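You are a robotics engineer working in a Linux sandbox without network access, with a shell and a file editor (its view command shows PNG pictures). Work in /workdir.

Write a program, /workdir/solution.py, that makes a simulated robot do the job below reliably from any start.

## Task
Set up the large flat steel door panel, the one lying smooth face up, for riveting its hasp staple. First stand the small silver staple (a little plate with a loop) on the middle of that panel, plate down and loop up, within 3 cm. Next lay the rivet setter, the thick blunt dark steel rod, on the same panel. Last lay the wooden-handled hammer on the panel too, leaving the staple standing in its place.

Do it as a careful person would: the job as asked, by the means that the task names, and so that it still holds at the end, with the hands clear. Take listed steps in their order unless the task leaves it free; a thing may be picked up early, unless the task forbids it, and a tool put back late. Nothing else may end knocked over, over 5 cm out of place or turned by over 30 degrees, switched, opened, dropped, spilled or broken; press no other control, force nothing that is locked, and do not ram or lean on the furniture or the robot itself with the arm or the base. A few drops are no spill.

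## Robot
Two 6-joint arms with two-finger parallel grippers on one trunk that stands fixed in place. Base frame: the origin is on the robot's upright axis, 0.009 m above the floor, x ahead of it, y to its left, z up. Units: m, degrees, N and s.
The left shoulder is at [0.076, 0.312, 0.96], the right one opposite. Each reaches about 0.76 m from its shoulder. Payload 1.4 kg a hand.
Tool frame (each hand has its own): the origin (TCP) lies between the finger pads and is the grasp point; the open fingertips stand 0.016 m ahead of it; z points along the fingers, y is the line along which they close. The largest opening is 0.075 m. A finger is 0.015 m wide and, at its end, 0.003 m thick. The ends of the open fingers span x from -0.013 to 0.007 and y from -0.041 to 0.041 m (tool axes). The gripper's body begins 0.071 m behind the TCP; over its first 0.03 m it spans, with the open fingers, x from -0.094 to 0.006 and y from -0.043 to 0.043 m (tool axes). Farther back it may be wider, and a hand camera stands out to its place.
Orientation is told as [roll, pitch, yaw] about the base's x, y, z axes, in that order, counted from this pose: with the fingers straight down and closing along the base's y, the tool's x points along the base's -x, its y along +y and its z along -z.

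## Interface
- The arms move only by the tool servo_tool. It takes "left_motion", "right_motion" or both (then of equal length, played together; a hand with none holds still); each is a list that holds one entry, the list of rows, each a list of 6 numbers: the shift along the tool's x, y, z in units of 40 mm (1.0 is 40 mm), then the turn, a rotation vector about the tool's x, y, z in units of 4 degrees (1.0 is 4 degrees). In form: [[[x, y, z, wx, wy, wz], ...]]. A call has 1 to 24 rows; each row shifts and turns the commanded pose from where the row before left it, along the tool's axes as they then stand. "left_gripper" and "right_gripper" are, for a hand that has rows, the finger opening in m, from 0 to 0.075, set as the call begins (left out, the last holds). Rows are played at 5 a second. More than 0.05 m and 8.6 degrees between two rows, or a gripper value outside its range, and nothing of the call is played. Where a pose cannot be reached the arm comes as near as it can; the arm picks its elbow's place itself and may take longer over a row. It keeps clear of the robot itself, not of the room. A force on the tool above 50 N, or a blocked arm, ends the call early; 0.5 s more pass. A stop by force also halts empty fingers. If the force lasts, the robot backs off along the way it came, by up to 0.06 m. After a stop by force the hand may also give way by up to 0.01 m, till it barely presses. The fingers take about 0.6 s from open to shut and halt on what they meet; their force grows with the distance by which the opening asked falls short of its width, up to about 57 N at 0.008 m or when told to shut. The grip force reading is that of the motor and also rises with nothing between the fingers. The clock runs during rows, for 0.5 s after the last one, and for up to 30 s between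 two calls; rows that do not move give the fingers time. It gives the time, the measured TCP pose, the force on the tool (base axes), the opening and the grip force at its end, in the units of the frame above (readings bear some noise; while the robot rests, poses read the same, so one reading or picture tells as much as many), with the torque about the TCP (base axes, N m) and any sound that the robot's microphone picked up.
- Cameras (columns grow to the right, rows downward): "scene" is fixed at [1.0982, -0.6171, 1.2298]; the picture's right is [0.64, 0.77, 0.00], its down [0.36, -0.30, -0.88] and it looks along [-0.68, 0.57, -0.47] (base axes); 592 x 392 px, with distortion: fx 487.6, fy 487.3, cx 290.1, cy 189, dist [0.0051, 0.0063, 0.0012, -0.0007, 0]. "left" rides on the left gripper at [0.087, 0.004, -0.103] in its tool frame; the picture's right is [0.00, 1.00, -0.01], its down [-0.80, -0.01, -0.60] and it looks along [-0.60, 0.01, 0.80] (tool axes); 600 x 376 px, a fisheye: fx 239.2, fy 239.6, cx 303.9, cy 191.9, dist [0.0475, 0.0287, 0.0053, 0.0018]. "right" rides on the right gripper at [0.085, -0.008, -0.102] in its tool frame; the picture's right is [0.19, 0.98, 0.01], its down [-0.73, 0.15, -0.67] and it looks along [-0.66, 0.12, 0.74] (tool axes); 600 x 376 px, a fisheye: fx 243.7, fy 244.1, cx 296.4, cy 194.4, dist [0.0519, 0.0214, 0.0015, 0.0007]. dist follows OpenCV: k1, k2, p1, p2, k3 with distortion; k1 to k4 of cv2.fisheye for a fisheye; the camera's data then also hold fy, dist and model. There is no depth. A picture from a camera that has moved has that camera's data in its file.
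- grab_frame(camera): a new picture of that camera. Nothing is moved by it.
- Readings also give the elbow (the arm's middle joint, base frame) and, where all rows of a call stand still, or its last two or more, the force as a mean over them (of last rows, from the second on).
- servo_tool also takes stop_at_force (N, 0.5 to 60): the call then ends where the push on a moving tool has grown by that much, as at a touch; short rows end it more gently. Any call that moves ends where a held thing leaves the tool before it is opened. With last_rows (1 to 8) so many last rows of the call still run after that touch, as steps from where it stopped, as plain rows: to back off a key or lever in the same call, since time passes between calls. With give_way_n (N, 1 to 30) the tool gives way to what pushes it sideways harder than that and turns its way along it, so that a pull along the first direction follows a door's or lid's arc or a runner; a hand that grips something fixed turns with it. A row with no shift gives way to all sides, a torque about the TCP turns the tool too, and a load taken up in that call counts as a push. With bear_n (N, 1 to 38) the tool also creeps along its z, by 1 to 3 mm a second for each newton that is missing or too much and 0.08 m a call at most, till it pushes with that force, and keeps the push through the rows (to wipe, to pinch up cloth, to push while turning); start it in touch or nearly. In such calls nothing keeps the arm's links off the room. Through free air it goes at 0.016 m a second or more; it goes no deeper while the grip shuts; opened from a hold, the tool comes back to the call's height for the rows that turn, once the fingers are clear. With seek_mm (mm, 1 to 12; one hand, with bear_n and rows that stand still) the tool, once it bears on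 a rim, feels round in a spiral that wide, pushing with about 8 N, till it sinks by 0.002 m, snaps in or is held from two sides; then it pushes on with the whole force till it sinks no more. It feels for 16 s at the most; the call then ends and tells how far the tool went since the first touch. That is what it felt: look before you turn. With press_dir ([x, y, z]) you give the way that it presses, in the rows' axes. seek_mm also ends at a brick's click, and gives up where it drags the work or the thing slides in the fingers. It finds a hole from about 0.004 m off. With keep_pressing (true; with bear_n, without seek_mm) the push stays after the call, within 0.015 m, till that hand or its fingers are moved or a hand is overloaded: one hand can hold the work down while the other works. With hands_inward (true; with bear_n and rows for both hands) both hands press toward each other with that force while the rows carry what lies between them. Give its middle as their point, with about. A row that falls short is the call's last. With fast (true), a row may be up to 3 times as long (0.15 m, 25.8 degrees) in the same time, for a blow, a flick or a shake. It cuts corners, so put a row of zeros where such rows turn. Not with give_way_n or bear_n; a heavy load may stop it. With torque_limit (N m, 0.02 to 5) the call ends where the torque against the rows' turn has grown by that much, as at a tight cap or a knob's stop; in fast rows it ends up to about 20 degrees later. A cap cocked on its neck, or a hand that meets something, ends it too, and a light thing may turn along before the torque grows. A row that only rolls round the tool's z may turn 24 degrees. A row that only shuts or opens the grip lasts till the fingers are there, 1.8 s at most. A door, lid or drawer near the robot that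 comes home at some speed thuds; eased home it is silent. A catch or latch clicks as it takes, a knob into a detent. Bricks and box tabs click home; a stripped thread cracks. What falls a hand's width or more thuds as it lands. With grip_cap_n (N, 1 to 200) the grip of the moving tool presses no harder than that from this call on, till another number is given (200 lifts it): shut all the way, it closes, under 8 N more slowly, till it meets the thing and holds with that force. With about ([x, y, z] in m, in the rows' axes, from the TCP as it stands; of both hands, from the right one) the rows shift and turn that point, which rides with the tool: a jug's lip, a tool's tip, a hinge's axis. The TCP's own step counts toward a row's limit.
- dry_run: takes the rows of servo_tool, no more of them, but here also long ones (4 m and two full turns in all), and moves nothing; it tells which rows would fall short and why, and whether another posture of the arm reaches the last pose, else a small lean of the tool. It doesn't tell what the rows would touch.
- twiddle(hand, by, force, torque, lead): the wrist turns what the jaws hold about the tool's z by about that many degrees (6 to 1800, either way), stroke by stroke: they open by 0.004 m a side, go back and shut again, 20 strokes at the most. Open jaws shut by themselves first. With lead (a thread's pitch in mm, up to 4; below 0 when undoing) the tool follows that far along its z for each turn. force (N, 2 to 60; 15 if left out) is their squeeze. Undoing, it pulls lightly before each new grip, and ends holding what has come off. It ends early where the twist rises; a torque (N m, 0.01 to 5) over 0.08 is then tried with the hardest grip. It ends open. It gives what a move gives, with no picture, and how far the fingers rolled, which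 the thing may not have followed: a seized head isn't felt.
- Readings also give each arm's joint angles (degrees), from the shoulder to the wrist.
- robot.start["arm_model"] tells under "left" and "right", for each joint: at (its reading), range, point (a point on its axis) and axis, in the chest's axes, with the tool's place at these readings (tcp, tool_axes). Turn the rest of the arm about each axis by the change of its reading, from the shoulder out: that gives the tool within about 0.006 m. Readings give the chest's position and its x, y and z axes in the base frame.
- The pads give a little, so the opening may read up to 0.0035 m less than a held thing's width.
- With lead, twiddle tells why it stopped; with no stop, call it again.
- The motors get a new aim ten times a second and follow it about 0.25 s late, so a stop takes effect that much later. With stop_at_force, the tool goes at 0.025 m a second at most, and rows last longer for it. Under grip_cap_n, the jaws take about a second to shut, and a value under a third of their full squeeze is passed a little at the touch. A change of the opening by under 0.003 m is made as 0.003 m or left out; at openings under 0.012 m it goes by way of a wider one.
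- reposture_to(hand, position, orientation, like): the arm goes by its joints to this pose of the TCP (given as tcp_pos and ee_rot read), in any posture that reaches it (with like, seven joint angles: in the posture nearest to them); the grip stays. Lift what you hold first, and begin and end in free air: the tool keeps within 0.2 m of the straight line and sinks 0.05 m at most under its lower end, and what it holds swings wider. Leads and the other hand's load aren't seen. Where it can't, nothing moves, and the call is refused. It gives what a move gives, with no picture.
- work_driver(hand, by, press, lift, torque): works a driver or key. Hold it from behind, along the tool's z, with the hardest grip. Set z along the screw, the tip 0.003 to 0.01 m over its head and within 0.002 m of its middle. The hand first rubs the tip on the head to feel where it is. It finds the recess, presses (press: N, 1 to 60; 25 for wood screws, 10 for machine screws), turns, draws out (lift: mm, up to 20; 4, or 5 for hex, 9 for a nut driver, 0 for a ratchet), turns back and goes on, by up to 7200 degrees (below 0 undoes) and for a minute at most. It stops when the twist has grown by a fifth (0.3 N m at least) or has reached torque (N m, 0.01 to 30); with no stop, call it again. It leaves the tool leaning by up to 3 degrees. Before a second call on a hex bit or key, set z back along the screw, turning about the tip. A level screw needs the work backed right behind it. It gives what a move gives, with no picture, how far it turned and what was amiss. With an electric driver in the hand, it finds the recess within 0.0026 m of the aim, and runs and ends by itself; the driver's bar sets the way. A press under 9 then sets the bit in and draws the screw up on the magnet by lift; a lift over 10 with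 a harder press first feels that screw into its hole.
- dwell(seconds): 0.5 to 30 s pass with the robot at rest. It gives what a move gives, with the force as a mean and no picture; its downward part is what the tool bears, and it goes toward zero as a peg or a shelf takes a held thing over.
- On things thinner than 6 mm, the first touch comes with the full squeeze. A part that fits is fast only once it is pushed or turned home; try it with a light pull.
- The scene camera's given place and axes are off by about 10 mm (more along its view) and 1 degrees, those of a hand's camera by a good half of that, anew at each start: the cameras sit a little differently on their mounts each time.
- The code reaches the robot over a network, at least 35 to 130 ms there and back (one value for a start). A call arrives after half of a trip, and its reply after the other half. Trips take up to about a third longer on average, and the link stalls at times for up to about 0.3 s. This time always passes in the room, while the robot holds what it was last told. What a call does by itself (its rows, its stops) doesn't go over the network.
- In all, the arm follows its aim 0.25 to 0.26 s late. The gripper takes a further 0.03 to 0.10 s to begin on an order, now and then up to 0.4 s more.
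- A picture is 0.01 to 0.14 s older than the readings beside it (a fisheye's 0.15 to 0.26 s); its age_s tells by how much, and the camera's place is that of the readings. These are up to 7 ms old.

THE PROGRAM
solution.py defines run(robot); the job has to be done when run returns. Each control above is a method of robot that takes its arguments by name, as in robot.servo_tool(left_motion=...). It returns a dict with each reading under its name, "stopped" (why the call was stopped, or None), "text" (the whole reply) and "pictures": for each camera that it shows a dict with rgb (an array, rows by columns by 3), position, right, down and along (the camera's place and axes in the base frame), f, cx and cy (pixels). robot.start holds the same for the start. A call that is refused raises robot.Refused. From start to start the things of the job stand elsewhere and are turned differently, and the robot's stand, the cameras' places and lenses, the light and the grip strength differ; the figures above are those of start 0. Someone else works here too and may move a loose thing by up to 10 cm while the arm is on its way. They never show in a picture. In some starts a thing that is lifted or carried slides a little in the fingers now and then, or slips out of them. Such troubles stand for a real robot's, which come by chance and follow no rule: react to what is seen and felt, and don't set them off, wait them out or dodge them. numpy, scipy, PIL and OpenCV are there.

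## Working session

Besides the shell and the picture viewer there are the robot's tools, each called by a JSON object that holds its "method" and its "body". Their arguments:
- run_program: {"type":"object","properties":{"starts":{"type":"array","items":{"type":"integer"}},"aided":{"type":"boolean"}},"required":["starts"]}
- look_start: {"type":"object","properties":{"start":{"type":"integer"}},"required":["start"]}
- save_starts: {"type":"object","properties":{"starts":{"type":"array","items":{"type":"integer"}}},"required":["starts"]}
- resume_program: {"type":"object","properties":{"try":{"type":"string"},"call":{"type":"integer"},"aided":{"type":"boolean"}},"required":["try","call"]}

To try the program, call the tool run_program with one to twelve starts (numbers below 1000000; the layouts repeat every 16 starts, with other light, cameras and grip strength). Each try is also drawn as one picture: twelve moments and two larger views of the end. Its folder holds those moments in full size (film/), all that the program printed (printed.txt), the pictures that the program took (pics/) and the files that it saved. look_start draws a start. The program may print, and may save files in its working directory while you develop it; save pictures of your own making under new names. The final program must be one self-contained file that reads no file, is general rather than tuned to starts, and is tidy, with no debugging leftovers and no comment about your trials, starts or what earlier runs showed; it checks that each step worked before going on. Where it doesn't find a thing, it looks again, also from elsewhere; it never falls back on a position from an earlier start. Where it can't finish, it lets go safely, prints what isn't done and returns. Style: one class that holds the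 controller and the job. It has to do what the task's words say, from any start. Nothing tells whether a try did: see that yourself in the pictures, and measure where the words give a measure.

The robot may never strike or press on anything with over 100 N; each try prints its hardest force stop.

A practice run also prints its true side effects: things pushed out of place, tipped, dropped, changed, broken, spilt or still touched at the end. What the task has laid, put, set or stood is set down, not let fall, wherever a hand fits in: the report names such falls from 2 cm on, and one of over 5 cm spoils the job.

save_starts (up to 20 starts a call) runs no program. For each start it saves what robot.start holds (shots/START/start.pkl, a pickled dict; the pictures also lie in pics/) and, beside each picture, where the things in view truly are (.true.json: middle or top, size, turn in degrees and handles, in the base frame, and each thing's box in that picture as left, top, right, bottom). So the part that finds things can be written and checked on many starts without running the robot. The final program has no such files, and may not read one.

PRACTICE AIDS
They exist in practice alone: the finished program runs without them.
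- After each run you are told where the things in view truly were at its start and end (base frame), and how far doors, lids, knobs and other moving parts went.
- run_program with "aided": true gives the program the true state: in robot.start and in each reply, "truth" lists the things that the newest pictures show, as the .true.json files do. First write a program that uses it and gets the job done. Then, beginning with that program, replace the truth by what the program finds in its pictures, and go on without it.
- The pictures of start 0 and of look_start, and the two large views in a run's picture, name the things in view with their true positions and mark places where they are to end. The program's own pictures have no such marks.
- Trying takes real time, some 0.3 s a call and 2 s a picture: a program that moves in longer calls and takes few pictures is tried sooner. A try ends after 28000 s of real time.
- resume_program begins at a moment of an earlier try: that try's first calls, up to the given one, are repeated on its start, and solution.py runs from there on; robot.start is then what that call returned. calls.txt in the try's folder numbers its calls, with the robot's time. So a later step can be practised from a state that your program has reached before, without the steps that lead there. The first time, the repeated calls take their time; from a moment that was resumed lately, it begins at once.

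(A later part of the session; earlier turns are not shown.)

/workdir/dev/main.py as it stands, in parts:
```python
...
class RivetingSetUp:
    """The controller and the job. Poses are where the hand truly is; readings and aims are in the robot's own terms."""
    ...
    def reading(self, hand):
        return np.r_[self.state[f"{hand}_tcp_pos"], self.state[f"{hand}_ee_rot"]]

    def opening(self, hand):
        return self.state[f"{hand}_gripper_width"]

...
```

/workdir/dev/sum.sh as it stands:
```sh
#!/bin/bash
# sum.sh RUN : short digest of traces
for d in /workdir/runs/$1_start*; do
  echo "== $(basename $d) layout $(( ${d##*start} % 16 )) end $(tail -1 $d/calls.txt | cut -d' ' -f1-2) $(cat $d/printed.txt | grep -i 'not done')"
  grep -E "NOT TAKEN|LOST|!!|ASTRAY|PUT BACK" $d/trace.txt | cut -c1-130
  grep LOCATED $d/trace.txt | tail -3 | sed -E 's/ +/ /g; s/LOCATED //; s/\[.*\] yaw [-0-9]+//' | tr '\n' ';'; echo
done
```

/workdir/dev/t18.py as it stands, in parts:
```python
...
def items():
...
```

View /workdir/dev/a.png

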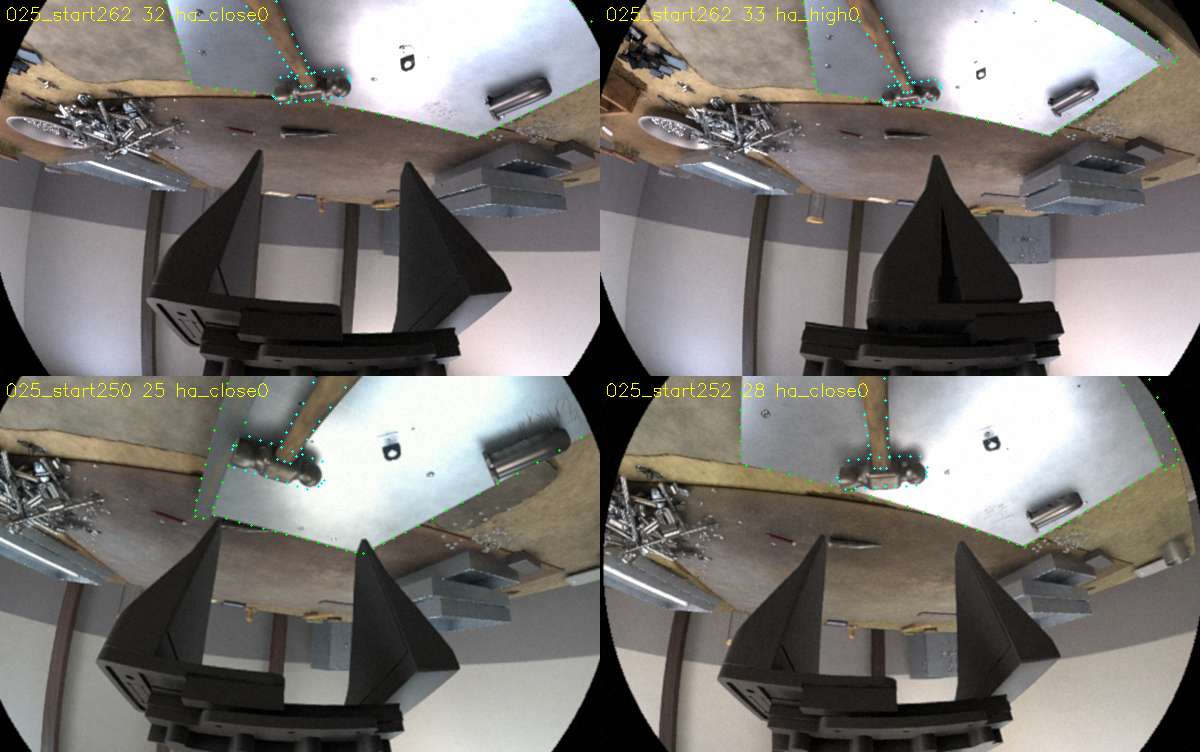

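{"method": "run_program", "body": {"starts": [256,257,258,259,263,264,265,266,267,268,269,270]}}

```text
start 256: the program ran to its end; ended at 206 s after 137 calls; force stops 0; side effects: none; picture: runs/026_start256/film.png
truly, at the start (base frame, m): 
truly, at the end (base frame, m): hasp staple middle [0.541, 0.017, 0.753], turned -120.0 degrees; steel cabinet door panel middle [0.539, 0.013, 0.728], turned -90.0 degrees; rivet snap middle [0.568, 0.155, 0.756], turned -94.0 degrees; ball-pein hammer middle [0.528, -0.088, 0.754], turned -30.0 degrees; black hinge middle [0.516, -0.57, 0.721], turned -50.0 degrees; old punched disc middle [0.542, 0.364, 0.714], turned -11.0 degrees; hinge leaf middle [0.522, -0.565, 0.717], turned to -58.5 degrees (shut 0.0, open -180.0); hinge leaf middle [0.534, -0.555, 0.719], turned to 0.0 degrees (shut 0.0, open -180.0); black hinge middle [0.536, -0.556, 0.717], turned -139.0 degrees; old punched disc middle [0.549, 0.32, 0.714], turned -57.0 degrees; hinge leaf middle [0.55, -0.546, 0.719], turned to 0.0 degrees (shut 0.0, open -180.0); black hinge middle [0.552, -0.547, 0.717], turned -137.0 degrees; black hinge middle [0.564, -0.533, 0.719], turned -148.0 degrees; hinge leaf middle [0.561, -0.554, 0.723], turned to 0.0 degrees (shut 0.0, open -180.0); black hinge middle [0.535, -0.597, 0.72], turned -33.0 degrees; hinge leaf middle [0.538, -0.593, 0.714], turned to -53.9 degrees (shut 0.0, open -180.0)
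truly, parts that move: hinge leaf turns from 0 (shut) to -180 (open) degrees: 0 at the start, 0 to 0 on the way, 0 at the end; hinge leaf turns from 0 (shut) to -180 (open) degrees: 0 at the start, 0 to 0 on the way, 0 at the end; hinge leaf turns from 0 (shut) to -180 (open) degrees: -87 at the start, -87 to -87 on the way, -87 at the end; hinge leaf turns from 0 (shut) to -180 (open) degrees: -58.5 at the start, -58.5 to -58.5 on the way, -58.5 at the end; hinge leaf turns from 0 (shut) to -180 (open) degrees: 0 at the start, 0 to 0 on the way, 0 at the end; hinge leaf turns from 0 (shut) to -180 (open) degrees: 0 at the start, 0 to 0 on the way, 0 at the end; hinge leaf turns from 0 (shut) to -180 (open) degrees: -16.6 at the start, -16.6 to -16.6 on the way, -16.6 at the end; hinge leaf turns from 0 (shut) to -180 (open) degrees: 0 at the start, 0 to 0 on the way, 0 at the end

start 257: the program ran to its end; ended at 244 s after 167 calls; force stops 0; side effects: none; picture: runs/026_start257/film.png
truly, at the start (base frame, m): hasp staple middle [0.395, 0.29, 0.758], turned -41.0 degrees; steel cabinet door panel middle [0.539, 0.014, 0.763], turned -86.0 degrees; rivet snap middle [0.554, 0.342, 0.762], turned -86.0 degrees; ball-pein hammer middle [0.513, -0.389, 0.76], turned 75.0 degrees
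truly, at the end (base frame, m): hasp staple middle [0.542, 0.018, 0.788], turned -120.0 degrees; steel cabinet door panel middle [0.539, 0.014, 0.763], turned -86.0 degrees; rivet snap middle [0.555, 0.177, 0.792], turned -85.0 degrees; ball-pein hammer middle [0.536, -0.123, 0.79], turned 34.0 degrees; old punched disc middle [0.534, 0.378, 0.748], turned -30.0 degrees; old punched disc middle [0.537, 0.345, 0.748], turned -37.0 degrees; punched disc middle [0.544, 0.366, 0.748], turned -73.0 degrees; punched disc middle [0.56, 0.388, 0.748], turned -91.0 degrees; punched disc middle [0.57, 0.377, 0.748], turned -34.0 degrees; old punched disc middle [0.552, 0.304, 0.748], turned 14.0 degrees; old punched disc middle [0.582, 0.422, 0.748], turned -17.0 degrees; punched disc middle [0.587, 0.405, 0.748], turned -55.0 degrees; old punched disc middle [0.586, 0.382, 0.748], turned -49.0 degrees; punched disc middle [0.588, 0.395, 0.748], turned -44.0 degrees; punched disc middle [0.589, 0.435, 0.748], turned -48.0 degrees; old punched disc middle [0.589, 0.452, 0.748], turned -48.0 degrees
truly, parts that move: left drawer slides from 0 (shut) to 313 (open) mm: 0 at the start, 0 to 0 on the way, 0 at the end; hinge leaf turns from 0 (shut) to -180 (open) degrees: 0 at the start, 0 to 0 on the way, 0 at the end; hinge leaf turns from 0 (shut) to -180 (open) degrees: 0 at the start, 0 to 0 on the way, 0 at the end; hinge leaf turns from 0 (shut) to -180 (open) degrees: -58.5 at the start, -58.5 to -58.5 on the way, -58.5 at the end; hinge leaf turns from 0 (shut) to -180 (open) degrees: -87.3 at the start, -87.3 to -87.3 on the way, -87.3 at the end; hinge leaf turns from 0 (shut) to -180 (open) degrees: 0 at the start, 0 to 0 on the way, 0 at the end; hinge leaf turns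 from 0 (shut) to -180 (open) degrees: 0 at the start, 0 to 0 on the way, 0 at the end; hinge leaf turns from 0 (shut) to -180 (open) degrees: -16.2 at the start, -16.2 to -16.2 on the way, -16.2 at the end

start 258: the program ran to its end; ended at 208 s after 138 calls; force stops 0; side effects: none; picture: runs/026_start258/film.png
truly, at the start (base frame, m): hasp staple middle [0.462, 0.46, 0.758], turned 67.0 degrees; steel cabinet door panel middle [0.501, 0.069, 0.763], turned -86.0 degrees; rivet snap middle [0.516, 0.399, 0.762], turned -86.0 degrees; ball-pein hammer middle [0.446, -0.291, 0.759], turned -15.0 degrees; old punched disc middle [0.632, 0.375, 0.748], turned 130.0 degrees; punched disc middle [0.604, 0.43, 0.748], turned -16.0 degrees; punched disc middle [0.592, 0.457, 0.748], turned 123.0 degrees; punched disc middle [0.605, 0.453, 0.748], turned -45.0 degrees; punched disc middle [0.643, 0.423, 0.748], turned -42.0 degrees; punched disc middle [0.657, 0.416, 0.748], turned -35.0 degrees; punched disc middle [0.658, 0.436, 0.748], turned -39.0 degrees
truly, at the end (base frame, m): hasp staple middle [0.502, 0.072, 0.788], turned 62.0 degrees; steel cabinet door panel middle [0.501, 0.069, 0.763], turned -86.0 degrees; rivet snap middle [0.527, 0.237, 0.792], turned -89.0 degrees; ball-pein hammer middle [0.499, -0.038, 0.79], turned -26.0 degrees; old punched disc middle [0.5, 0.39, 0.748], turned 3.0 degrees; punched disc middle [0.5, 0.378, 0.748], turned 50.0 degrees; punched disc middle [0.514, 0.371, 0.748], turned -54.0 degrees; punched disc middle [0.526, 0.418, 0.748], turned -119.0 degrees; old punched disc middle [0.527, 0.448, 0.748], turned -53.0 degrees; black hinge middle [0.522, -0.532, 0.756], turned -47.0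 degrees; old punched disc middle [0.532, 0.354, 0.748], turned 23.0 degrees; hinge leaf middle [0.529, -0.526, 0.752], turned to -58.8 degrees (shut 0.0, open -180.0); punched disc middle [0.539, 0.374, 0.748], turned -88.0 degrees; hinge leaf middle [0.54, -0.515, 0.756], turned to 0.0 degrees (shut 0.0, open -180.0); punched disc middle [0.546, 0.426, 0.748], turned -16.0 degrees; old punched disc middle [0.546, 0.439, 0.748], turned -49.0 degrees
truly, parts that move: hinge leaf turns from 0 (shut) to -180 (open) degrees: 0 at the start, 0 to 0 on the way, 0 at the end; hinge leaf turns from 0 (shut) to -180 (open) degrees: 0 at the start, 0 to 0 on the way, 0 at the end; hinge leaf turns from 0 (shut) to -180 (open) degrees: -58.8 at the start, -58.8 to -58.8 on the way, -58.8 at the end; hinge leaf turns from 0 (shut) to -180 (open) degrees: -86.8 at the start, -86.8 to -86.8 on the way, -86.8 at the end; hinge leaf turns from 0 (shut) to -180 (open) degrees: 0 at the start, 0 to 0 on the way, 0 at the end; hinge leaf turns from 0 (shut) to -180 (open) degrees: 0 at the start, 0 to 0 on the way, 0 at the end; hinge leaf turns from 0 (shut) to -180 (open) degrees: -17.1 at the start, -17.1 to -17.1 on the way, -17.1 at the end; hinge leaf turns from 0 (shut) to -180 (open) degrees: 0 at the start, 0 to 0 on the way, 0 at the end

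start 259: the program ran to its end; ended at 239 s after 154 calls; force stops 0; side effects: none; picture: runs/026_start259/film.png
truly, at the start (base frame, m): hasp staple middle [0.32, 0.468, 0.766], turned -63.0 degrees; steel cabinet door panel middle [0.485, 0.043, 0.771], turned -86.0 degrees; rivet snap middle [0.503, 0.378, 0.77], turned -86.0 degrees; ball-pein hammer middle [0.425, -0.335, 0.767], turned -8.0 degrees; punched disc middle [0.537, 0.433, 0.756], turned -44.0 degrees; punched disc middle [0.545, 0.424, 0.756], turned -71.0 degrees; old punched disc middle [0.589, 0.354, 0.756], turned 174.0 degrees; punched disc middle [0.603, 0.341, 0.756], turned -92.0 degrees; punched disc middle [0.583, 0.399, 0.756], turned -10.0 degrees; old punched disc middle [0.589, 0.39, 0.756], turned -70.0 degrees; old punched disc middle [0.582, 0.41, 0.756], turned -53.0 degrees; old punched disc middle [0.55, 0.456, 0.756], turned 163.0 degrees; punched disc middle [0.57, 0.436, 0.756], turned -62.0 degrees; punched disc middle [0.594, 0.41, 0.756], turned -17.0 degrees; punched disc middle [0.581, 0.437, 0.756], turned 123.0 degrees; punched disc middle [0.593, 0.422, 0.756], turned -57.0 degrees
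truly, at the end (base frame, m): hasp staple middle [0.485, 0.047, 0.797], turned -121.0 degrees; steel cabinet door panel middle [0.485, 0.043, 0.771], turned -86.0 degrees; rivet snap middle [0.511, 0.213, 0.801], turned -91.0 degrees; ball-pein hammer middle [0.484, -0.062, 0.799], turned -27.0 degrees; old punched disc middle [0.49, 0.361, 0.756], turned 33.0 degrees; punched disc middle [0.515, 0.418, 0.756], turned -77.0 degrees; punched disc middle [0.514, 0.359, 0.756], turned -64.0 degrees; old punched disc middle [0.507, 0.331, 0.756], turned -47.0 degrees; old punched disc middle [0.532, 0.406, 0.756], turned -6.0 degrees; old punched disc middle [0.523, 0.345, 0.756], turned -84.0 degrees; old punched disc middle [0.535, 0.42, 0.756], turned -49.0 degrees; old punched disc middle [0.531, 0.461, 0.756], turned -17.0 degrees; punched disc middle [0.537, 0.433, 0.756], turned -44.0 degrees; punched disc middle [0.536, 0.444, 0.756], turned -56.0 degrees; black hinge middle [0.503, -0.568, 0.764], turned -47.0 degrees; old punched disc middle [0.539, 0.454, 0.756], turned -45.0 degrees
truly, parts that move: hinge leaf turns from 0 (shut) to -180 (open) degrees: -87.1 at the start, -87.1 to -87.1 on the way, -87.1 at the end; hinge leaf turns from 0 (shut) to -180 (open) degrees: 0 at the start, 0 to 0 on the way, 0 at the end; hinge leaf turns from 0 (shut) to -180 (open) degrees: 0 at the start, 0 to 0 on the way, 0 at the end; hinge leaf turns from 0 (shut) to -180 (open) degrees: 0 at the start, 0 to 0 on the way, 0 at the end; hinge leaf turns from 0 (shut) to -180 (open) degrees: -17.1 at the start, -17.1 to -17.1 on the way, -17.1 at the end; hinge leaf turns from 0 (shut) to -180 (open) degrees: 0 at the start, 0 to 0 on the way, 0 at the end; hinge leaf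 turns from 0 (shut) to -180 (open) degrees: 0 at the start, 0 to 0 on the way, 0 at the end; hinge leaf turns from 0 (shut) to -180 (open) degrees: 0 at the start, 0 to 0 on the way, 0 at the end

start 263: the program ran to its end; ended at 222 s after 138 calls; force stops 0; side effects: none; picture: runs/026_start263/film.png
truly, at the start (base frame, m): hasp staple middle [0.417, 0.459, 0.771], turned -25.0 degrees; steel cabinet door panel middle [0.528, 0.038, 0.777], turned -84.0 degrees; rivet snap middle [0.531, 0.375, 0.775], turned -84.0 degrees; ball-pein hammer middle [0.385, -0.327, 0.77], turned 7.0 degrees; small tin middle [0.353, 0.813, 0.79], turned -84.0 degrees; steel backing bar middle [0.572, 0.627, 0.774], turned -84.0 degrees; punched disc middle [0.596, 0.435, 0.761], turned -60.0 degrees; punched disc middle [0.607, 0.437, 0.761], turned -55.0 degrees
truly, at the end (base frame, m): hasp staple middle [0.525, 0.046, 0.802], turned -118.0 degrees; steel cabinet door panel middle [0.528, 0.038, 0.777], turned -84.0 degrees; rivet snap middle [0.547, 0.212, 0.806], turned -90.0 degrees; ball-pein hammer middle [0.442, -0.02, 0.804], turned -70.0 degrees; old punched disc middle [0.511, 0.353, 0.761], turned 39.0 degrees; punched disc middle [0.539, 0.436, 0.761], turned 32.0 degrees; old punched disc middle [0.536, 0.377, 0.761], turned -68.0 degrees; old punched disc middle [0.538, 0.34, 0.761], turned -2.0 degrees; old punched disc middle [0.555, 0.459, 0.761], turned -15.0 degrees; old punched disc middle [0.561, 0.418, 0.761], turned -47.0 degrees; punched disc middle [0.561, 0.441, 0.761], turned -53.0 degrees; punched disc middle [0.562, 0.431, 0.761], turned -41.0 degrees; punched disc middle [0.561, 0.473, 0.761], turned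 -45.0 degrees; old punched disc middle [0.564, 0.452, 0.761], turned -42.0 degrees; old punched disc middle [0.561, 0.49, 0.761], turned -46.0 degrees; old punched disc middle [0.569, 0.392, 0.761], turned -4.0 degrees
truly, parts that move: hinge leaf turns from 0 (shut) to -180 (open) degrees: 0 at the start, 0 to 0 on the way, 0 at the end; hinge leaf turns from 0 (shut) to -180 (open) degrees: 0 at the start, 0 to 0 on the way, 0 at the end; hinge leaf turns from 0 (shut) to -180 (open) degrees: -58.7 at the start, -58.7 to -58.7 on the way, -58.7 at the end; hinge leaf turns from 0 (shut) to -180 (open) degrees: -87 at the start, -87 to -87 on the way, -87 at the end; hinge leaf turns from 0 (shut) to -180 (open) degrees: 0 at the start, 0 to 0 on the way, 0 at the end; hinge leaf turns from 0 (shut) to -180 (open) degrees: -14.1 at the start, -14.1 to -14.1 on the way, -14.1 at the end; front bolt guide slides from 28 (shut) to 83 (open) mm: 40.2 at the start, 28.4 to 81.7 on the way, 81.7 at the end; rear bolt guide slides from -83 (shut) to -20 (open) mm: -70.1 at the start, -70.1 to -70.1 on the way, -70.1 at the end

start 264: the program ran to its end; ended at 254 s after 164 calls; force stops 0; side effects: none; picture: runs/026_start264/film.png
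truly, at the start (base frame, m): hasp staple middle [0.443, 0.355, 0.863], turned 149.0 degrees; steel cabinet door panel middle [0.486, -0.08, 0.869], turned -98.0 degrees; rivet snap middle [0.597, 0.267, 0.867], turned -97.0 degrees; ball-pein hammer middle [0.391, -0.533, 0.865], turned 12.0 degrees; small tin middle [0.515, 0.785, 0.884], turned -97.0 degrees; black hinge middle [0.465, -0.732, 0.859], turned -153.0 degrees; hinge leaf middle [0.466, -0.734, 0.856], turned to 0.0 degrees (shut 0.0, open -180.0); black hinge middle [0.477, -0.731, 0.853], turned -156.0 degrees; black hinge middle [0.537, -0.712, 0.855], turned -153.0 degrees; hinge leaf middle [0.538, -0.714, 0.853], turned to 0.0 degrees (shut 0.0, open -180.0); hinge leaf middle [0.447, -0.746, 0.859], turned to 0.0 degrees (shut 0.0, open -180.0); hinge leaf middle [0.517, -0.725, 0.858], turned to 0.0 degrees (shut 0.0, open -180.0); hinge leaf middle [0.48, -0.738, 0.864], turned to -86.8 degrees (shut 0.0, open -180.0); black hinge middle [0.52, -0.726, 0.856], turned -119.0 degrees; black hinge middle [0.449, -0.748, 0.856], turned -145.0 degrees; hinge leaf middle [0.428, -0.754, 0.859], turned to 0.0 degrees (shut 0.0, open -180.0)
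truly, at the end (base frame, m): hasp staple middle [0.494, -0.083, 0.898], turned 49.0 degrees; steel cabinet door panel middle [0.486, -0.08, 0.869], turned -98.0 degrees; rivet snap middle [0.557, 0.099, 0.902], turned 105.0 degrees; ball-pein hammer middle [0.46, -0.237, 0.9], turned 22.0 degrees; old punched disc middle [0.586, 0.292, 0.852], turned -90.0 degrees; punched disc middle [0.608, 0.295, 0.852], turned 0.0 degrees; black hinge middle [0.465, -0.732, 0.859], turned -153.0 degrees; old punched disc middle [0.625, 0.332, 0.852], turned -81.0 degrees; hinge leaf middle [0.428, -0.754, 0.859], turned to 0.0 degrees (shut 0.0, open -180.0); hinge leaf middle [0.447, -0.746, 0.859], turned to 0.0 degrees (shut 0.0, open -180.0); black hinge middle [0.429, -0.755, 0.856], turned -147.0 degrees; hinge leaf middle [0.413, -0.763, 0.856], turned to -58.3 degrees (shut 0.0, open -180.0); black hinge middle [0.449, -0.748, 0.856], turned -145.0 degrees; black hinge middle [0.477, -0.731, 0.853], turned -156.0 degrees; black hinge middle [0.405, -0.768, 0.861], turned -58.0 degrees; hinge leaf middle [0.48, -0.738, 0.864], turned to -86.8 degrees (shut 0.0, open -180.0)
truly, parts that move: hinge leaf turns from 0 (shut) to -180 (open) degrees: 0 at the start, 0 to 0 on the way, 0 at the end; hinge leaf turns from 0 (shut) to -180 (open) degrees: 0 at the start, 0 to 0 on the way, 0 at the end; hinge leaf turns from 0 (shut) to -180 (open) degrees: 0 at the start, 0 to 0 on the way, 0 at the end; hinge leaf turns from 0 (shut) to -180 (open) degrees: 0 at the start, 0 to 0 on the way, 0 at the end; hinge leaf turns from 0 (shut) to -180 (open) degrees: -86.8 at the start, -86.8 to -86.8 on the way, -86.8 at the end; hinge leaf turns from 0 (shut) to -180 (open) degrees: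 0 at the start, 0 to 0 on the way, 0 at the end; hinge leaf turns from 0 (shut) to -180 (open) degrees: -58.3 at the start, -58.3 to -58.3 on the way, -58.3 at the end; hinge leaf turns from 0 (shut) to -180 (open) degrees: 0 at the start, 0 to 0 on the way, 0 at the end

start 265: the program ran to its end; ended at 213 s after 135 calls; force stops 0; side effects: none; picture: runs/026_start265/film.png
truly, at the start (base frame, m): hasp staple middle [0.472, 0.289, 0.828], turned 124.0 degrees; steel cabinet door panel middle [0.483, -0.075, 0.834], turned -97.0 degrees; rivet snap middle [0.568, 0.276, 0.832], turned -97.0 degrees; ball-pein hammer middle [0.36, -0.445, 0.83], turned -22.0 degrees; punched disc middle [0.573, 0.305, 0.818], turned -46.0 degrees; old punched disc middle [0.593, 0.293, 0.818], turned -33.0 degrees; old punched disc middle [0.627, 0.389, 0.818], turned 121.0 degrees; punched disc middle [0.623, 0.371, 0.818], turned -58.0 degrees; punched disc middle [0.616, 0.338, 0.818], turned -66.0 degrees; punched disc middle [0.614, 0.327, 0.818], turned -54.0 degrees; old punched disc middle [0.634, 0.365, 0.818], turned -51.0 degrees; small tin middle [0.488, 0.778, 0.848], turned -97.0 degrees; punched disc middle [0.622, 0.316, 0.818], turned -81.0 degrees; old punched disc middle [0.643, 0.393, 0.818], turned -92.0 degrees; old punched disc middle [0.634, 0.349, 0.818], turned -27.0 degrees; old punched disc middle [0.63, 0.337, 0.818], turned -15.0 degrees
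truly, at the end (base frame, m): hasp staple middle [0.49, -0.077, 0.862], turned 49.0 degrees; steel cabinet door panel middle [0.483, -0.075, 0.834], turned -97.0 degrees; rivet snap middle [0.523, 0.103, 0.866], turned -101.0 degrees; ball-pein hammer middle [0.448, -0.186, 0.864], turned -38.0 degrees; punched disc middle [0.554, 0.318, 0.818], turned 36.0 degrees; black hinge middle [0.439, -0.691, 0.824], turned -153.0 degrees; hinge leaf middle [0.403, -0.712, 0.824], turned to 0.0 degrees (shut 0.0, open -180.0); hinge leaf middle [0.422, -0.704, 0.824], turned to 0.0 degrees (shut 0.0, open -180.0); black hinge middle [0.405, -0.714, 0.822], turned -147.0 degrees; black hinge middle [0.424, -0.706, 0.822], turned -145.0 degrees; black hinge middle [0.381, -0.726, 0.826], turned -58.0 degrees; old punched disc middle [0.561, 0.288, 0.818], turned -76.0 degrees; hinge leaf middle [0.389, -0.721, 0.822], turned to -58.2 degrees (shut 0.0, open -180.0); black hinge middle [0.451, -0.691, 0.818], turned -157.0 degrees; hinge leaf middle [0.454, -0.698, 0.828], turned to -87.2 degrees (shut 0.0, open -180.0); punched disc middle [0.573, 0.305, 0.818], turned -46.0 degrees
truly, parts that move: hinge leaf turns from 0 (shut) to -180 (open) degrees: 0 at the start, 0 to 0 on the way, 0 at the end; hinge leaf turns from 0 (shut) to -180 (open) degrees: -87.2 at the start, -87.2 to -87.2 on the way, -87.2 at the end; hinge leaf turns from 0 (shut) to -180 (open) degrees: 0 at the start, 0 to 0 on the way, 0 at the end; hinge leaf turns from 0 (shut) to -180 (open) degrees: 0 at the start, 0 to 0 on the way, 0 at the end; hinge leaf turns from 0 (shut) to -180 (open) degrees: 0 at the start, 0 to 0 on the way, 0 at the end; hinge leaf turns from 0 (shut) to -180 (open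) degrees: 0 at the start, 0 to 0 on the way, 0 at the end; hinge leaf turns from 0 (shut) to -180 (open) degrees: -58.2 at the start, -58.2 to -58.2 on the way, -58.2 at the end; hinge leaf turns from 0 (shut) to -180 (open) degrees: 0 at the start, 0 to 0 on the way, 0 at the end

start 266: the program ran to its end; ended at 280 s after 192 calls; force stops 0; side effects: none; picture: runs/026_start266/film.png
truly, at the start (base frame, m): hasp staple middle [0.434, 0.3, 0.844], turned -72.0 degrees; steel cabinet door panel middle [0.551, 0.007, 0.85], turned 4.0 degrees; rivet snap middle [0.541, 0.352, 0.849], turned -86.0 degrees; ball-pein hammer middle [0.455, -0.435, 0.846], turned 6.0 degrees; left drawer middle [0.532, 0.423, 0.633], slid to 0.0 (shut 0.0, open 0.349); steel backing bar middle [0.598, 0.623, 0.847], turned -86.0 degrees; black hinge middle [0.593, -0.635, 0.841], turned -148.0 degrees; black hinge middle [0.602, -0.633, 0.834], turned -148.0 degrees; hinge leaf middle [0.595, -0.638, 0.837], turned to -14.5 degrees (shut 0.0, open -180.0); hinge leaf middle [0.578, -0.652, 0.845], turned to 0.0 degrees (shut 0.0, open -180.0); hinge leaf middle [0.559, -0.662, 0.842], turned to 0.0 degrees (shut 0.0, open -180.0); black hinge middle [0.58, -0.653, 0.843], turned -134.0 degrees; hinge leaf middle [0.606, -0.639, 0.845], turned to -86.8 degrees (shut 0.0, open -180.0); black hinge middle [0.562, -0.663, 0.84], turned -135.0 degrees; black hinge middle [0.658, -0.602, 0.837], turned -143.0 degrees; hinge leaf middle [0.641, -0.618, 0.84], turned to 0.0 degrees (shut 0.0, open -180.0)
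truly, at the end (base frame, m): hasp staple middle [0.552, 0.014, 0.878], turned -120.0 degrees; steel cabinet door panel middle [0.551, 0.007, 0.85], turned 4.0 degrees; rivet snap middle [0.423, 0.089, 0.883], turned -86.0 degrees; ball-pein hammer middle [0.499, -0.082, 0.88], turned 3.0 degrees; old punched disc middle [0.539, 0.373, 0.834], turned -39.0 degrees; punched disc middle [0.532, 0.319, 0.834], turned -29.0 degrees; old punched disc middle [0.564, 0.379, 0.834], turned 49.0 degrees; old punched disc middle [0.547, 0.296, 0.834], turned -31.0 degrees; old punched disc middle [0.572, 0.381, 0.834], turned -6.0 degrees; punched disc middle [0.579, 0.384, 0.834], turned -111.0 degrees; punched disc middle [0.582, 0.321, 0.834], turned -6.0 degrees; punched disc middle [0.601, 0.401, 0.834], turned 18.0 degrees; punched disc middle [0.578, 0.291, 0.834], turned -105.0 degrees; old punched disc middle [0.605, 0.379, 0.834], turned -22.0 degrees; old punched disc middle [0.609, 0.406, 0.834], turned -84.0 degrees; punched disc middle [0.611, 0.391, 0.834], turned -15.0 degrees
truly, parts that move: left drawer slides from 0 (shut) to 349 (open) mm: 0 at the start, 0 to 0 on the way, 0 at the end; hinge leaf turns from 0 (shut) to -180 (open) degrees: -14.5 at the start, -14.5 to -14.5 on the way, -14.5 at the end; hinge leaf turns from 0 (shut) to -180 (open) degrees: 0 at the start, 0 to 0 on the way, 0 at the end; hinge leaf turns from 0 (shut) to -180 (open) degrees: 0 at the start, 0 to 0 on the way, 0 at the end; hinge leaf turns from 0 (shut) to -180 (open) degrees: -86.8 at the start, -86.8 to -86.8 on the way, -86.8 at the end; hinge leaf turns from 0 (shut) to -180 (open) degrees: 0 at the start, 0 to 0 on the way, 0 at the end; hinge leaf turns from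 0 (shut) to -180 (open) degrees: -58.8 at the start, -58.8 to -58.8 on the way, -58.8 at the end; hinge leaf turns from 0 (shut) to -180 (open) degrees: 0 at the start, 0 to 0 on the way, 0 at the end

start 267: the program ran to its end; ended at 227 s after 143 calls; force stops 0; side effects: none; picture: runs/026_start267/film.png
truly, at the start (base frame, m): hasp staple middle [0.457, 0.44, 0.83], turned 7.0 degrees; steel cabinet door panel middle [0.51, -0.021, 0.836], turned -88.0 degrees; rivet snap middle [0.537, 0.338, 0.834], turned -88.0 degrees; ball-pein hammer middle [0.44, -0.439, 0.831], turned 20.0 degrees; old punched disc middle [0.52, 0.365, 0.819], turned -36.0 degrees; old punched disc middle [0.553, 0.361, 0.819], turned 124.0 degrees; old punched disc middle [0.544, 0.39, 0.819], turned 24.0 degrees; punched disc middle [0.555, 0.382, 0.819], turned -23.0 degrees; old punched disc middle [0.568, 0.367, 0.819], turned -7.0 degrees; old punched disc middle [0.572, 0.382, 0.819], turned -51.0 degrees; old punched disc middle [0.587, 0.363, 0.819], turned -50.0 degrees; punched disc middle [0.627, 0.278, 0.819], turned 15.0 degrees; punched disc middle [0.574, 0.396, 0.819], turned -45.0 degrees; punched disc middle [0.588, 0.375, 0.819], turned -78.0 degrees; punched disc middle [0.583, 0.386, 0.819], turned -72.0 degrees; old punched disc middle [0.621, 0.315, 0.819], turned -95.0 degrees
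truly, at the end (base frame, m): 
truly, parts that move: hinge leaf turns from 0 (shut) to -180 (open) degrees: 0 at the start, 0 to 0 on the way, 0 at the end; hinge leaf turns from 0 (shut) to -180 (open) degrees: 0 at the start, 0 to 0 on the way, 0 at the end; hinge leaf turns from 0 (shut) to -180 (open) degrees: -14.4 at the start, -14.4 to -14.4 on the way, -14.4 at the end; hinge leaf turns from 0 (shut) to -180 (open) degrees: -58.8 at the start, -58.8 to -58.8 on the way, -58.8 at the end; hinge leaf turns from 0 (shut) to -180 (open) degrees: -86.8 at the start, -86.8 to -86.8 on the way, -86.8 at the end; hinge leaf turns from 0 (shut) to -180 (open) degrees: 0 at the start, 0 to 0 on the way, 0 at the end; hinge leaf turns from 0 (shut) to -180 (open) degrees: -18.4 at the start, -18.4 to -18.4 on the way, -18.4 at the end; hinge leaf turns from 0 (shut) to -180 (open) degrees: 0 at the start, 0 to 0 on the way, 0 at the end

start 268: the program ran to its end; ended at 217 s after 140 calls; force stops 0; side effects: none; picture: runs/026_start268/film.png
truly, at the start (base frame, m): hasp staple middle [0.416, 0.433, 0.768], turned 17.0 degrees; steel cabinet door panel middle [0.51, 0.038, 0.773], turned -87.0 degrees; rivet snap middle [0.532, 0.37, 0.772], turned -87.0 degrees; ball-pein hammer middle [0.449, -0.343, 0.769], turned 24.0 degrees
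truly, at the end (base frame, m): hasp staple middle [0.509, 0.044, 0.799], turned -119.0 degrees; steel cabinet door panel middle [0.51, 0.038, 0.773], turned -87.0 degrees; rivet snap middle [0.542, 0.205, 0.803], turned -92.0 degrees; ball-pein hammer middle [0.508, -0.103, 0.8], turned 33.0 degrees; old punched disc middle [0.5, 0.409, 0.758], turned 11.0 degrees; old punched disc middle [0.532, 0.4, 0.758], turned -105.0 degrees; punched disc middle [0.534, 0.342, 0.758], turned -45.0 degrees; punched disc middle [0.546, 0.425, 0.758], turned 5.0 degrees; black hinge middle [0.518, -0.568, 0.766], turned -48.0 degrees; hinge leaf middle [0.524, -0.562, 0.762], turned to -58.8 degrees (shut 0.0, open -180.0); old punched disc middle [0.561, 0.451, 0.758], turned -18.0 degrees; old punched disc middle [0.564, 0.41, 0.758], turned -50.0 degrees; hinge leaf middle [0.536, -0.551, 0.766], turned to 0.0 degrees (shut 0.0, open -180.0); punched disc middle [0.566, 0.434, 0.758], turned -56.0 degrees; punched disc middle [0.566, 0.423, 0.758], turned -45.0 degrees; old punched disc middle [0.562, 0.364, 0.758], turned -49.0 degrees
truly, parts that move: hinge leaf turns from 0 (shut) to -180 (open) degrees: 0 at the start, 0 to 0 on the way, 0 at the end; hinge leaf turns from 0 (shut) to -180 (open) degrees: 0 at the start, 0 to 0 on the way, 0 at the end; hinge leaf turns from 0 (shut) to -180 (open) degrees: -58.8 at the start, -58.8 to -58.8 on the way, -58.8 at the end; hinge leaf turns from 0 (shut) to -180 (open) degrees: -86.8 at the start, -86.8 to -86.8 on the way, -86.8 at the end; hinge leaf turns from 0 (shut) to -180 (open) degrees: 0 at the start, 0 to 0 on the way, 0 at the end; hinge leaf turns from 0 (shut) to -180 (open) degrees: 0 at the start, 0 to 0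 on the way, 0 at the end; hinge leaf turns from 0 (shut) to -180 (open) degrees: -17.9 at the start, -17.9 to -17.9 on the way, -17.9 at the end; hinge leaf turns from 0 (shut) to -180 (open) degrees: 0 at the start, 0 to 0 on the way, 0 at the end

start 269: the program ran to its end; ended at 208 s after 136 calls; force stops 0; side effects: none; picture: runs/026_start269/film.png
truly, at the start (base frame, m): hasp staple middle [0.507, 0.421, 0.746], turned -39.0 degrees; steel cabinet door panel middle [0.524, 0.047, 0.751], turned -85.0 degrees; rivet snap middle [0.563, 0.366, 0.749], turned -87.0 degrees; ball-pein hammer middle [0.503, -0.334, 0.747], turned 11.0 degrees; small tin middle [0.412, 0.797, 0.764], turned -87.0 degrees
truly, at the end (base frame, m): hasp staple middle [0.537, 0.056, 0.776], turned -119.0 degrees; steel cabinet door panel middle [0.524, 0.047, 0.751], turned -85.0 degrees; rivet snap middle [0.563, 0.216, 0.779], turned -89.0 degrees; ball-pein hammer middle [0.528, -0.057, 0.777], turned -26.0 degrees; punched disc middle [0.525, 0.348, 0.736], turned 49.0 degrees; old punched disc middle [0.539, 0.352, 0.736], turned -10.0 degrees; old punched disc middle [0.549, 0.404, 0.736], turned -72.0 degrees; black hinge middle [0.56, -0.549, 0.744], turned -47.0 degrees; punched disc middle [0.574, 0.332, 0.736], turned -26.0 degrees; hinge leaf middle [0.566, -0.544, 0.74], turned to -58.4 degrees (shut 0.0, open -180.0); old punched disc middle [0.591, 0.446, 0.736], turned -18.0 degrees; old punched disc middle [0.594, 0.406, 0.736], turned -50.0 degrees; hinge leaf middle [0.577, -0.534, 0.742], turned to 0.0 degrees (shut 0.0, open -180.0); punched disc middle [0.596, 0.429, 0.736], turned -56.0 degrees; punched disc middle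 [0.596, 0.419, 0.736], turned -44.0 degrees; old punched disc middle [0.599, 0.399, 0.736], turned -3.0 degrees
truly, parts that move: hinge leaf turns from 0 (shut) to -180 (open) degrees: 0 at the start, 0 to 0 on the way, 0 at the end; hinge leaf turns from 0 (shut) to -180 (open) degrees: -58.4 at the start, -58.4 to -58.4 on the way, -58.4 at the end; hinge leaf turns from 0 (shut) to -180 (open) degrees: 0 at the start, 0 to 0 on the way, 0 at the end; hinge leaf turns from 0 (shut) to -180 (open) degrees: -87.1 at the start, -87.1 to -87.1 on the way, -87.1 at the end; hinge leaf turns from 0 (shut) to -180 (open) degrees: 0 at the start, 0 to 0 on the way, 0 at the end; hinge leaf turns from 0 (shut) to -180 (open) degrees: 0 at the start, 0 to 0 on the way, 0 at the end; hinge leaf turns from 0 (shut) to -180 (open) degrees: -18 at the start, -18 to -18 on the way, -18 at the end; hinge leaf turns from 0 (shut) to -180 (open) degrees: 0 at the start, 0 to 0 on the way, 0 at the end

start 270: the program ran to its end; ended at 215 s after 144 calls; force stops 0; side effects: none; picture: runs/026_start270/film.png
truly, at the start (base frame, m): hasp staple middle [0.351, 0.481, 0.745], turned -100.0 degrees; steel cabinet door panel middle [0.47, 0.025, 0.751], turned -87.0 degrees; rivet snap middle [0.493, 0.347, 0.749], turned -88.0 degrees; ball-pein hammer middle [0.444, -0.338, 0.747], turned 0.0 degrees
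truly, at the end (base frame, m): hasp staple middle [0.467, 0.029, 0.775], turned -123.0 degrees; steel cabinet door panel middle [0.47, 0.025, 0.751], turned -87.0 degrees; rivet snap middle [0.502, 0.188, 0.779], turned -91.0 degrees; ball-pein hammer middle [0.468, -0.077, 0.777], turned -28.0 degrees; old punched disc middle [0.468, 0.383, 0.736], turned 28.0 degrees; punched disc middle [0.508, 0.389, 0.736], turned -26.0 degrees; black hinge middle [0.474, -0.562, 0.744], turned -48.0 degrees; punched disc middle [0.512, 0.368, 0.736], turned -84.0 degrees; hinge leaf middle [0.48, -0.557, 0.74], turned to -58.2 degrees (shut 0.0, open -180.0); old punched disc middle [0.522, 0.425, 0.736], turned -18.0 degrees; hinge leaf middle [0.491, -0.547, 0.742], turned to 0.0 degrees (shut 0.0, open -180.0); old punched disc middle [0.522, 0.372, 0.736], turned -7.0 degrees; punched disc middle [0.526, 0.408, 0.736], turned -57.0 degrees; old punched disc middle [0.525, 0.386, 0.736], turned -51.0 degrees; black hinge middle [0.493, -0.548, 0.74], turned -138.0 degrees; punched disc middle [0.527, 0.398, 0.736], turned -45.0 degrees
truly, parts that move: hinge leaf turns from 0 (shut) to -180 (open) degrees: 0 at the start, 0 to 0 on the way, 0 at the end; hinge leaf turns from 0 (shut) to -180 (open) degrees: 0 at the start, 0 to 0 on the way, 0 at the end; hinge leaf turns from 0 (shut) to -180 (open) degrees: 0 at the start, 0 to 0 on the way, 0 at the end; hinge leaf turns from 0 (shut) to -180 (open) degrees: -87.4 at the start, -87.4 to -87.4 on the way, -87.4 at the end; hinge leaf turns from 0 (shut) to -180 (open) degrees: -58.2 at the start, -58.2 to -58.2 on the way, -58.2 at the end; hinge leaf turns from 0 (shut) to -180 (open) degrees: 0 at the start, 0 to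 0 on the way, 0 at the end; hinge leaf turns from 0 (shut) to -180 (open) degrees: 0 at the start, 0 to 0 on the way, 0 at the end; hinge leaf turns from 0 (shut) to -180 (open) degrees: -19.3 at the start, -19.3 to -19.3 on the way, -19.3 at the end
```

```bash
cd /workdir; dev/sum.sh 026; grep -l "bolt" shots/*/pics/*.true.json | head; cat > solution.py <<'E'
def run(robot):
    for _ in range(7):
        robot.dwell(seconds=30)
    for c in ("scene", "left", "right"):
        print([t for t in robot.grab_frame(camera=c)["truth"] if "bolt" in t["name"]])
E
```

```text
== 026_start256 layout 0 end 137 206.1 
 190.8 staple  L 0.86 IN PLACE mid 0.005 margin 0.130; 193.4 setter  L 0.66 IN PLACE mid 0.141 margin 0.083; 201.4 hammer  L 0.60 IN PLACE mid 0.185 margin 0.034;
== 026_start257 layout 1 end 167 243.5 
 108.6 !! stopped in row 6 (left hand): the held thing left the tool; the commanded pose is now the measured one []
 108.6       LOST off [ 4.3 -0.6  5.2  0.1 -1.1 -0.1] lag [0. 0. 0.] w 0.0 load 2.1 F 1
 128.5 !! stopped in row 6 (left hand): the held thing left the tool; the commanded pose is now the measured one []
 128.5       LOST off [ 3.5  0.6  5.7  0.3 -0.8 -0.1] lag [0. 0. 0.] w 0.0 load 2.0 F 1
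 228.1 staple  L 0.86 IN PLACE mid 0.005 margin 0.133; 230.6 setter  L 0.66 IN PLACE mid 0.161 margin 0.077; 238.6 hammer  L 0.48 IN PLACE mid 0.118 margin 0.031;
== 026_start258 layout 2 end 138 207.7 
 192.6 staple  L 0.85 IN PLACE mid 0.006 margin 0.135; 195.4 setter  L 0.68 IN PLACE mid 0.166 margin 0.068; 203.0 hammer  L 0.56 IN PLACE mid 0.193 margin 0.035;
== 026_start259 layout 3 end 154 238.9 
 167.1 !! stopped in row 3 (right hand): the held thing left the tool; the commanded pose is now the measured one []
 167.1       LOST off [30.8 -0.1 29.8  2.6 -7.2 -1.6] lag [0. 0. 0.] w 0.0 load 5.7 F 1
 223.9 staple  L 0.85 IN PLACE mid 0.008 margin 0.136; 226.8 setter  L 0.64 IN PLACE mid 0.170 margin 0.068; 234.4 hammer  L 0.57 IN PLACE mid 0.194 margin 0.036;
== 026_start263 layout 7 end 138 222.1 
 207.2 staple  L 0.88 IN PLACE mid 0.013 margin 0.133; 210.0 setter  L 0.71 IN PLACE mid 0.171 margin 0.065; 217.5 hammer  L 0.69 IN PLACE mid 0.184 margin 0.032;
== 026_start264 layout 8 end 164 253.8 
 139.4 !! stopped in row 2 (left hand): the held thing left the tool; the commanded pose is now the measured one []
 139.4       LOST off [ 5.4 -0.3 10.4  1.  -3.5 -0.3] lag [0. 0. 0.] w 0.0 load 4.8 F 1
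 234.7 staple  L 0.65 IN PLACE mid 0.005 margin 0.147; 242.4 setter  L 0.52 IN PLACE mid 0.192 margin 0.080; 249.7 hammer  L 0.42 IN PLACE mid 0.146 margin 0.035;
== 026_start265 layout 9 end 135 213.1 
 194.2 staple  L 0.64 IN PLACE mid 0.002 margin 0.141; 202.0 setter  L 0.62 IN PLACE mid 0.180 margin 0.071; 209.1 hammer  L 0.65 IN PLACE mid 0.204 margin 0.030;
== 026_start266 layout 10 end 192 280.0 
  70.6       NOT TAKEN off [-0.9  1.1  0.  -0.1 -0.1  0.2] lag [-0.2  0.9  0.1] w 0.0 load 0.0 F 1
 136.6 !! stopped in row 7 (left hand): the held thing left the tool; the commanded pose is now the measured one []
 136.6       LOST off [ 2.8 -0.5 16.4  0.6 -2.1 -0.2] lag [0. 0. 0.] w 0.0 load 2.9 F 4
 154.8 !! stopped in row 7 (left hand): the held thing left the tool; the commanded pose is now the measured one []
 154.8       LOST off [ 5.   0.8 11.9  0.2 -1.9 -0.2] lag [0. 0. 0.] w 0.0 load 2.9 F 1
 265.0 staple  L 0.83 IN PLACE mid 0.004 margin 0.139; 267.5 setter  L 0.55 IN PLACE mid 0.155 margin 0.067; 275.3 hammer  L 0.41 IN PLACE mid 0.120 margin 0.041;
== 026_start267 layout 11 end 143 227.0 
 206.9 staple  L 0.79 IN PLACE mid 0.002 margin 0.144; 214.8 setter  L 0.67 IN PLACE mid 0.180 margin 0.072; 222.4 hammer  L 0.45 IN PLACE mid 0.134 margin 0.036;
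== 026_start268 layout 12 end 140 217.3 
 201.9 staple  L 0.88 IN PLACE mid 0.009 margin 0.134; 204.7 setter  L 0.69 IN PLACE mid 0.167 margin 0.068; 212.6 hammer  L 0.48 IN PLACE mid 0.121 margin 0.030;
== 026_start269 layout 13 end 136 208.4 
 193.3 staple  L 0.86 IN PLACE mid 0.010 margin 0.120; 196.0 setter  L 0.68 IN PLACE mid 0.169 margin 0.064; 203.7 hammer  L 0.51 IN PLACE mid 0.191 margin 0.034;
== 026_start270 layout 14 end 144 214.5 
 199.8 staple  L 0.91 IN PLACE mid 0.009 margin 0.129; 202.5 setter  L 0.64 IN PLACE mid 0.162 margin 0.067; 210.1 hammer  L 0.55 IN PLACE mid 0.188 margin 0.033;
```

{"method": "run_program", "body": {"starts": [263], "aided": true}}

```text
start 263: the program ran to its end; ended at 215 s after 10 calls; force stops 0; side effects: none; picture: runs/027_start263/film.png
truly, at the start (base frame, m): hasp staple middle [0.417, 0.459, 0.771], turned -25.0 degrees; steel cabinet door panel middle [0.528, 0.038, 0.777], turned -84.0 degrees; rivet snap middle [0.531, 0.375, 0.775], turned -84.0 degrees; ball-pein hammer middle [0.385, -0.327, 0.77], turned 7.0 degrees; small tin middle [0.353, 0.813, 0.79], turned -84.0 degrees; steel backing bar middle [0.572, 0.627, 0.774], turned -84.0 degrees; punched disc middle [0.596, 0.435, 0.761], turned -60.0 degrees; punched disc middle [0.607, 0.437, 0.761], turned -55.0 degrees
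truly, at the end (base frame, m): hasp staple middle [0.417, 0.459, 0.771], turned -25.0 degrees; steel cabinet door panel middle [0.528, 0.038, 0.777], turned -84.0 degrees; rivet snap middle [0.531, 0.375, 0.775], turned -84.0 degrees; ball-pein hammer middle [0.385, -0.327, 0.77], turned 7.0 degrees; small tin middle [0.353, 0.813, 0.79], turned -84.0 degrees; steel backing bar middle [0.572, 0.627, 0.774], turned -84.0 degrees; punched disc middle [0.596, 0.435, 0.761], turned -60.0 degrees; punched disc middle [0.607, 0.437, 0.761], turned -55.0 degrees
[]
[]
[]
```

```bash
cd /workdir; cat dev/build.sh; cat > dev/exp4.py <<'E'

_shot0 = RivetingSetUp.shot
def _shot_b(self, hand):
    r = self.robot.grab_frame(camera=hand)
    for t in r.get("truth", []):
        if "bolt" in t["name"]:
            print(round(self.state["t"],1), hand, {k: v for k, v in t.items() if k != "size"})
    return hand, r["pictures"][hand], self.reading(hand), self.opening(hand)
RivetingSetUp.shot = _shot_b
E
cd dev; ./build.sh exp4.py
```

```text
#!/bin/bash
cd /workdir/dev; cat main.py "$@" > ../solution.py
```

{"method": "run_program", "body": {"starts": [263], "aided": true}}

```text
start 263: the program ran to its end; ended at 223 s after 138 calls; force stops 0; side effects: none; picture: runs/028_start263/film.png
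truly, at the start (base frame, m): hasp staple middle [0.417, 0.459, 0.771], turned -25.0 degrees; steel cabinet door panel middle [0.528, 0.038, 0.777], turned -84.0 degrees; rivet snap middle [0.531, 0.375, 0.775], turned -84.0 degrees; ball-pein hammer middle [0.385, -0.327, 0.77], turned 7.0 degrees; small tin middle [0.353, 0.813, 0.79], turned -84.0 degrees; steel backing bar middle [0.572, 0.627, 0.774], turned -84.0 degrees; punched disc middle [0.596, 0.435, 0.761], turned -60.0 degrees; punched disc middle [0.607, 0.437, 0.761], turned -55.0 degrees
truly, at the end (base frame, m): hasp staple middle [0.527, 0.048, 0.802], turned -118.0 degrees; steel cabinet door panel middle [0.528, 0.038, 0.777], turned -84.0 degrees; rivet snap middle [0.551, 0.209, 0.806], turned -90.0 degrees; ball-pein hammer middle [0.443, -0.021, 0.804], turned -71.0 degrees; old punched disc middle [0.511, 0.353, 0.761], turned 39.0 degrees; punched disc middle [0.539, 0.436, 0.761], turned 32.0 degrees; old punched disc middle [0.536, 0.377, 0.761], turned -68.0 degrees; old punched disc middle [0.538, 0.34, 0.761], turned -2.0 degrees; old punched disc middle [0.555, 0.459, 0.761], turned -15.0 degrees; old punched disc middle [0.561, 0.418, 0.761], turned -47.0 degrees; punched disc middle [0.561, 0.441, 0.761], turned -53.0 degrees; punched disc middle [0.562, 0.431, 0.761], turned -41.0 degrees; punched disc middle [0.561, 0.473, 0.761], turned -45.0 degrees; old punched disc middle [0.564, 0.452, 0.761], turned -42.0 degrees; old punched disc middle [0.561, 0.49, 0.761], turned -46.0 degrees; old punched disc middle [0.569, 0.392, 0.761], turned -4.0 degrees
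truly, parts that move: hinge leaf turns from 0 (shut) to -180 (open) degrees: 0 at the start, 0 to 0 on the way, 0 at the end; hinge leaf turns from 0 (shut) to -180 (open) degrees: 0 at the start, 0 to 0 on the way, 0 at the end; hinge leaf turns from 0 (shut) to -180 (open) degrees: -58.7 at the start, -58.7 to -58.7 on the way, -58.7 at the end; hinge leaf turns from 0 (shut) to -180 (open) degrees: -87 at the start, -87 to -87 on the way, -87 at the end; hinge leaf turns from 0 (shut) to -180 (open) degrees: 0 at the start, 0 to 0 on the way, 0 at the end; hinge leaf turns from 0 (shut) to -180 (open) degrees: -14.1 at the start, -14.1 to -14.1 on the way, -14.1 at the end; front bolt guide slides from 28 (shut) to 83 (open) mm: 40.2 at the start, 28.4 to 81.7 on the way, 81.7 at the end; rear bolt guide slides from -83 (shut) to -20 (open) mm: -70.1 at the start, -70.1 to -70.1 on the way, -70.1 at the end
36.9 right {'name': 'spare bolt guide', 'centre': [0.837, -0.302, 0.766], 'yaw': 12.0, 'tilt': 177, 'foot_top_z': [0.76, 0.772]}
36.9 right {'name': 'spare bolt guide', 'centre': [0.818, -0.348, 0.766], 'yaw': 171.0, 'tilt': 180, 'foot_top_z': [0.761, 0.77]}
36.9 right {'name': 'front bolt guide', 'centre': [0.847, -0.376, 0.808], 'moves': 'slides', 'axis': [-0.98, 0.09, -0.2], 'now': 0.0402, 'shut_open': [0.028, 0.083]}
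36.9 right {'name': 'front bolt guide', 'centre': [0.889, -0.318, 0.772], 'moves': 'slides', 'axis': [-0.99, -0.09, 0.05], 'now': 0.0284, 'shut_open': [0.028, 0.083]}
36.9 right {'name': 'front bolt guide', 'centre': [0.928, -0.247, 0.767], 'moves': 'slides', 'axis': [-0.17, 0.88, -0.44], 'now': 0.0817, 'shut_open': [0.028, 0.083]}
36.9 right {'name': 'spare bolt guide', 'centre': [0.869, -0.361, 0.797], 'yaw': -6.0, 'tilt': 64, 'foot_top_z': [0.77, 0.824]}
36.9 right {'name': 'rear bolt guide', 'centre': [0.879, -0.342, 0.769], 'moves': 'slides', 'axis': [0.3, -0.94, 0.15], 'now': -0.0701, 'shut_open': [-0.083, -0.02]}
```

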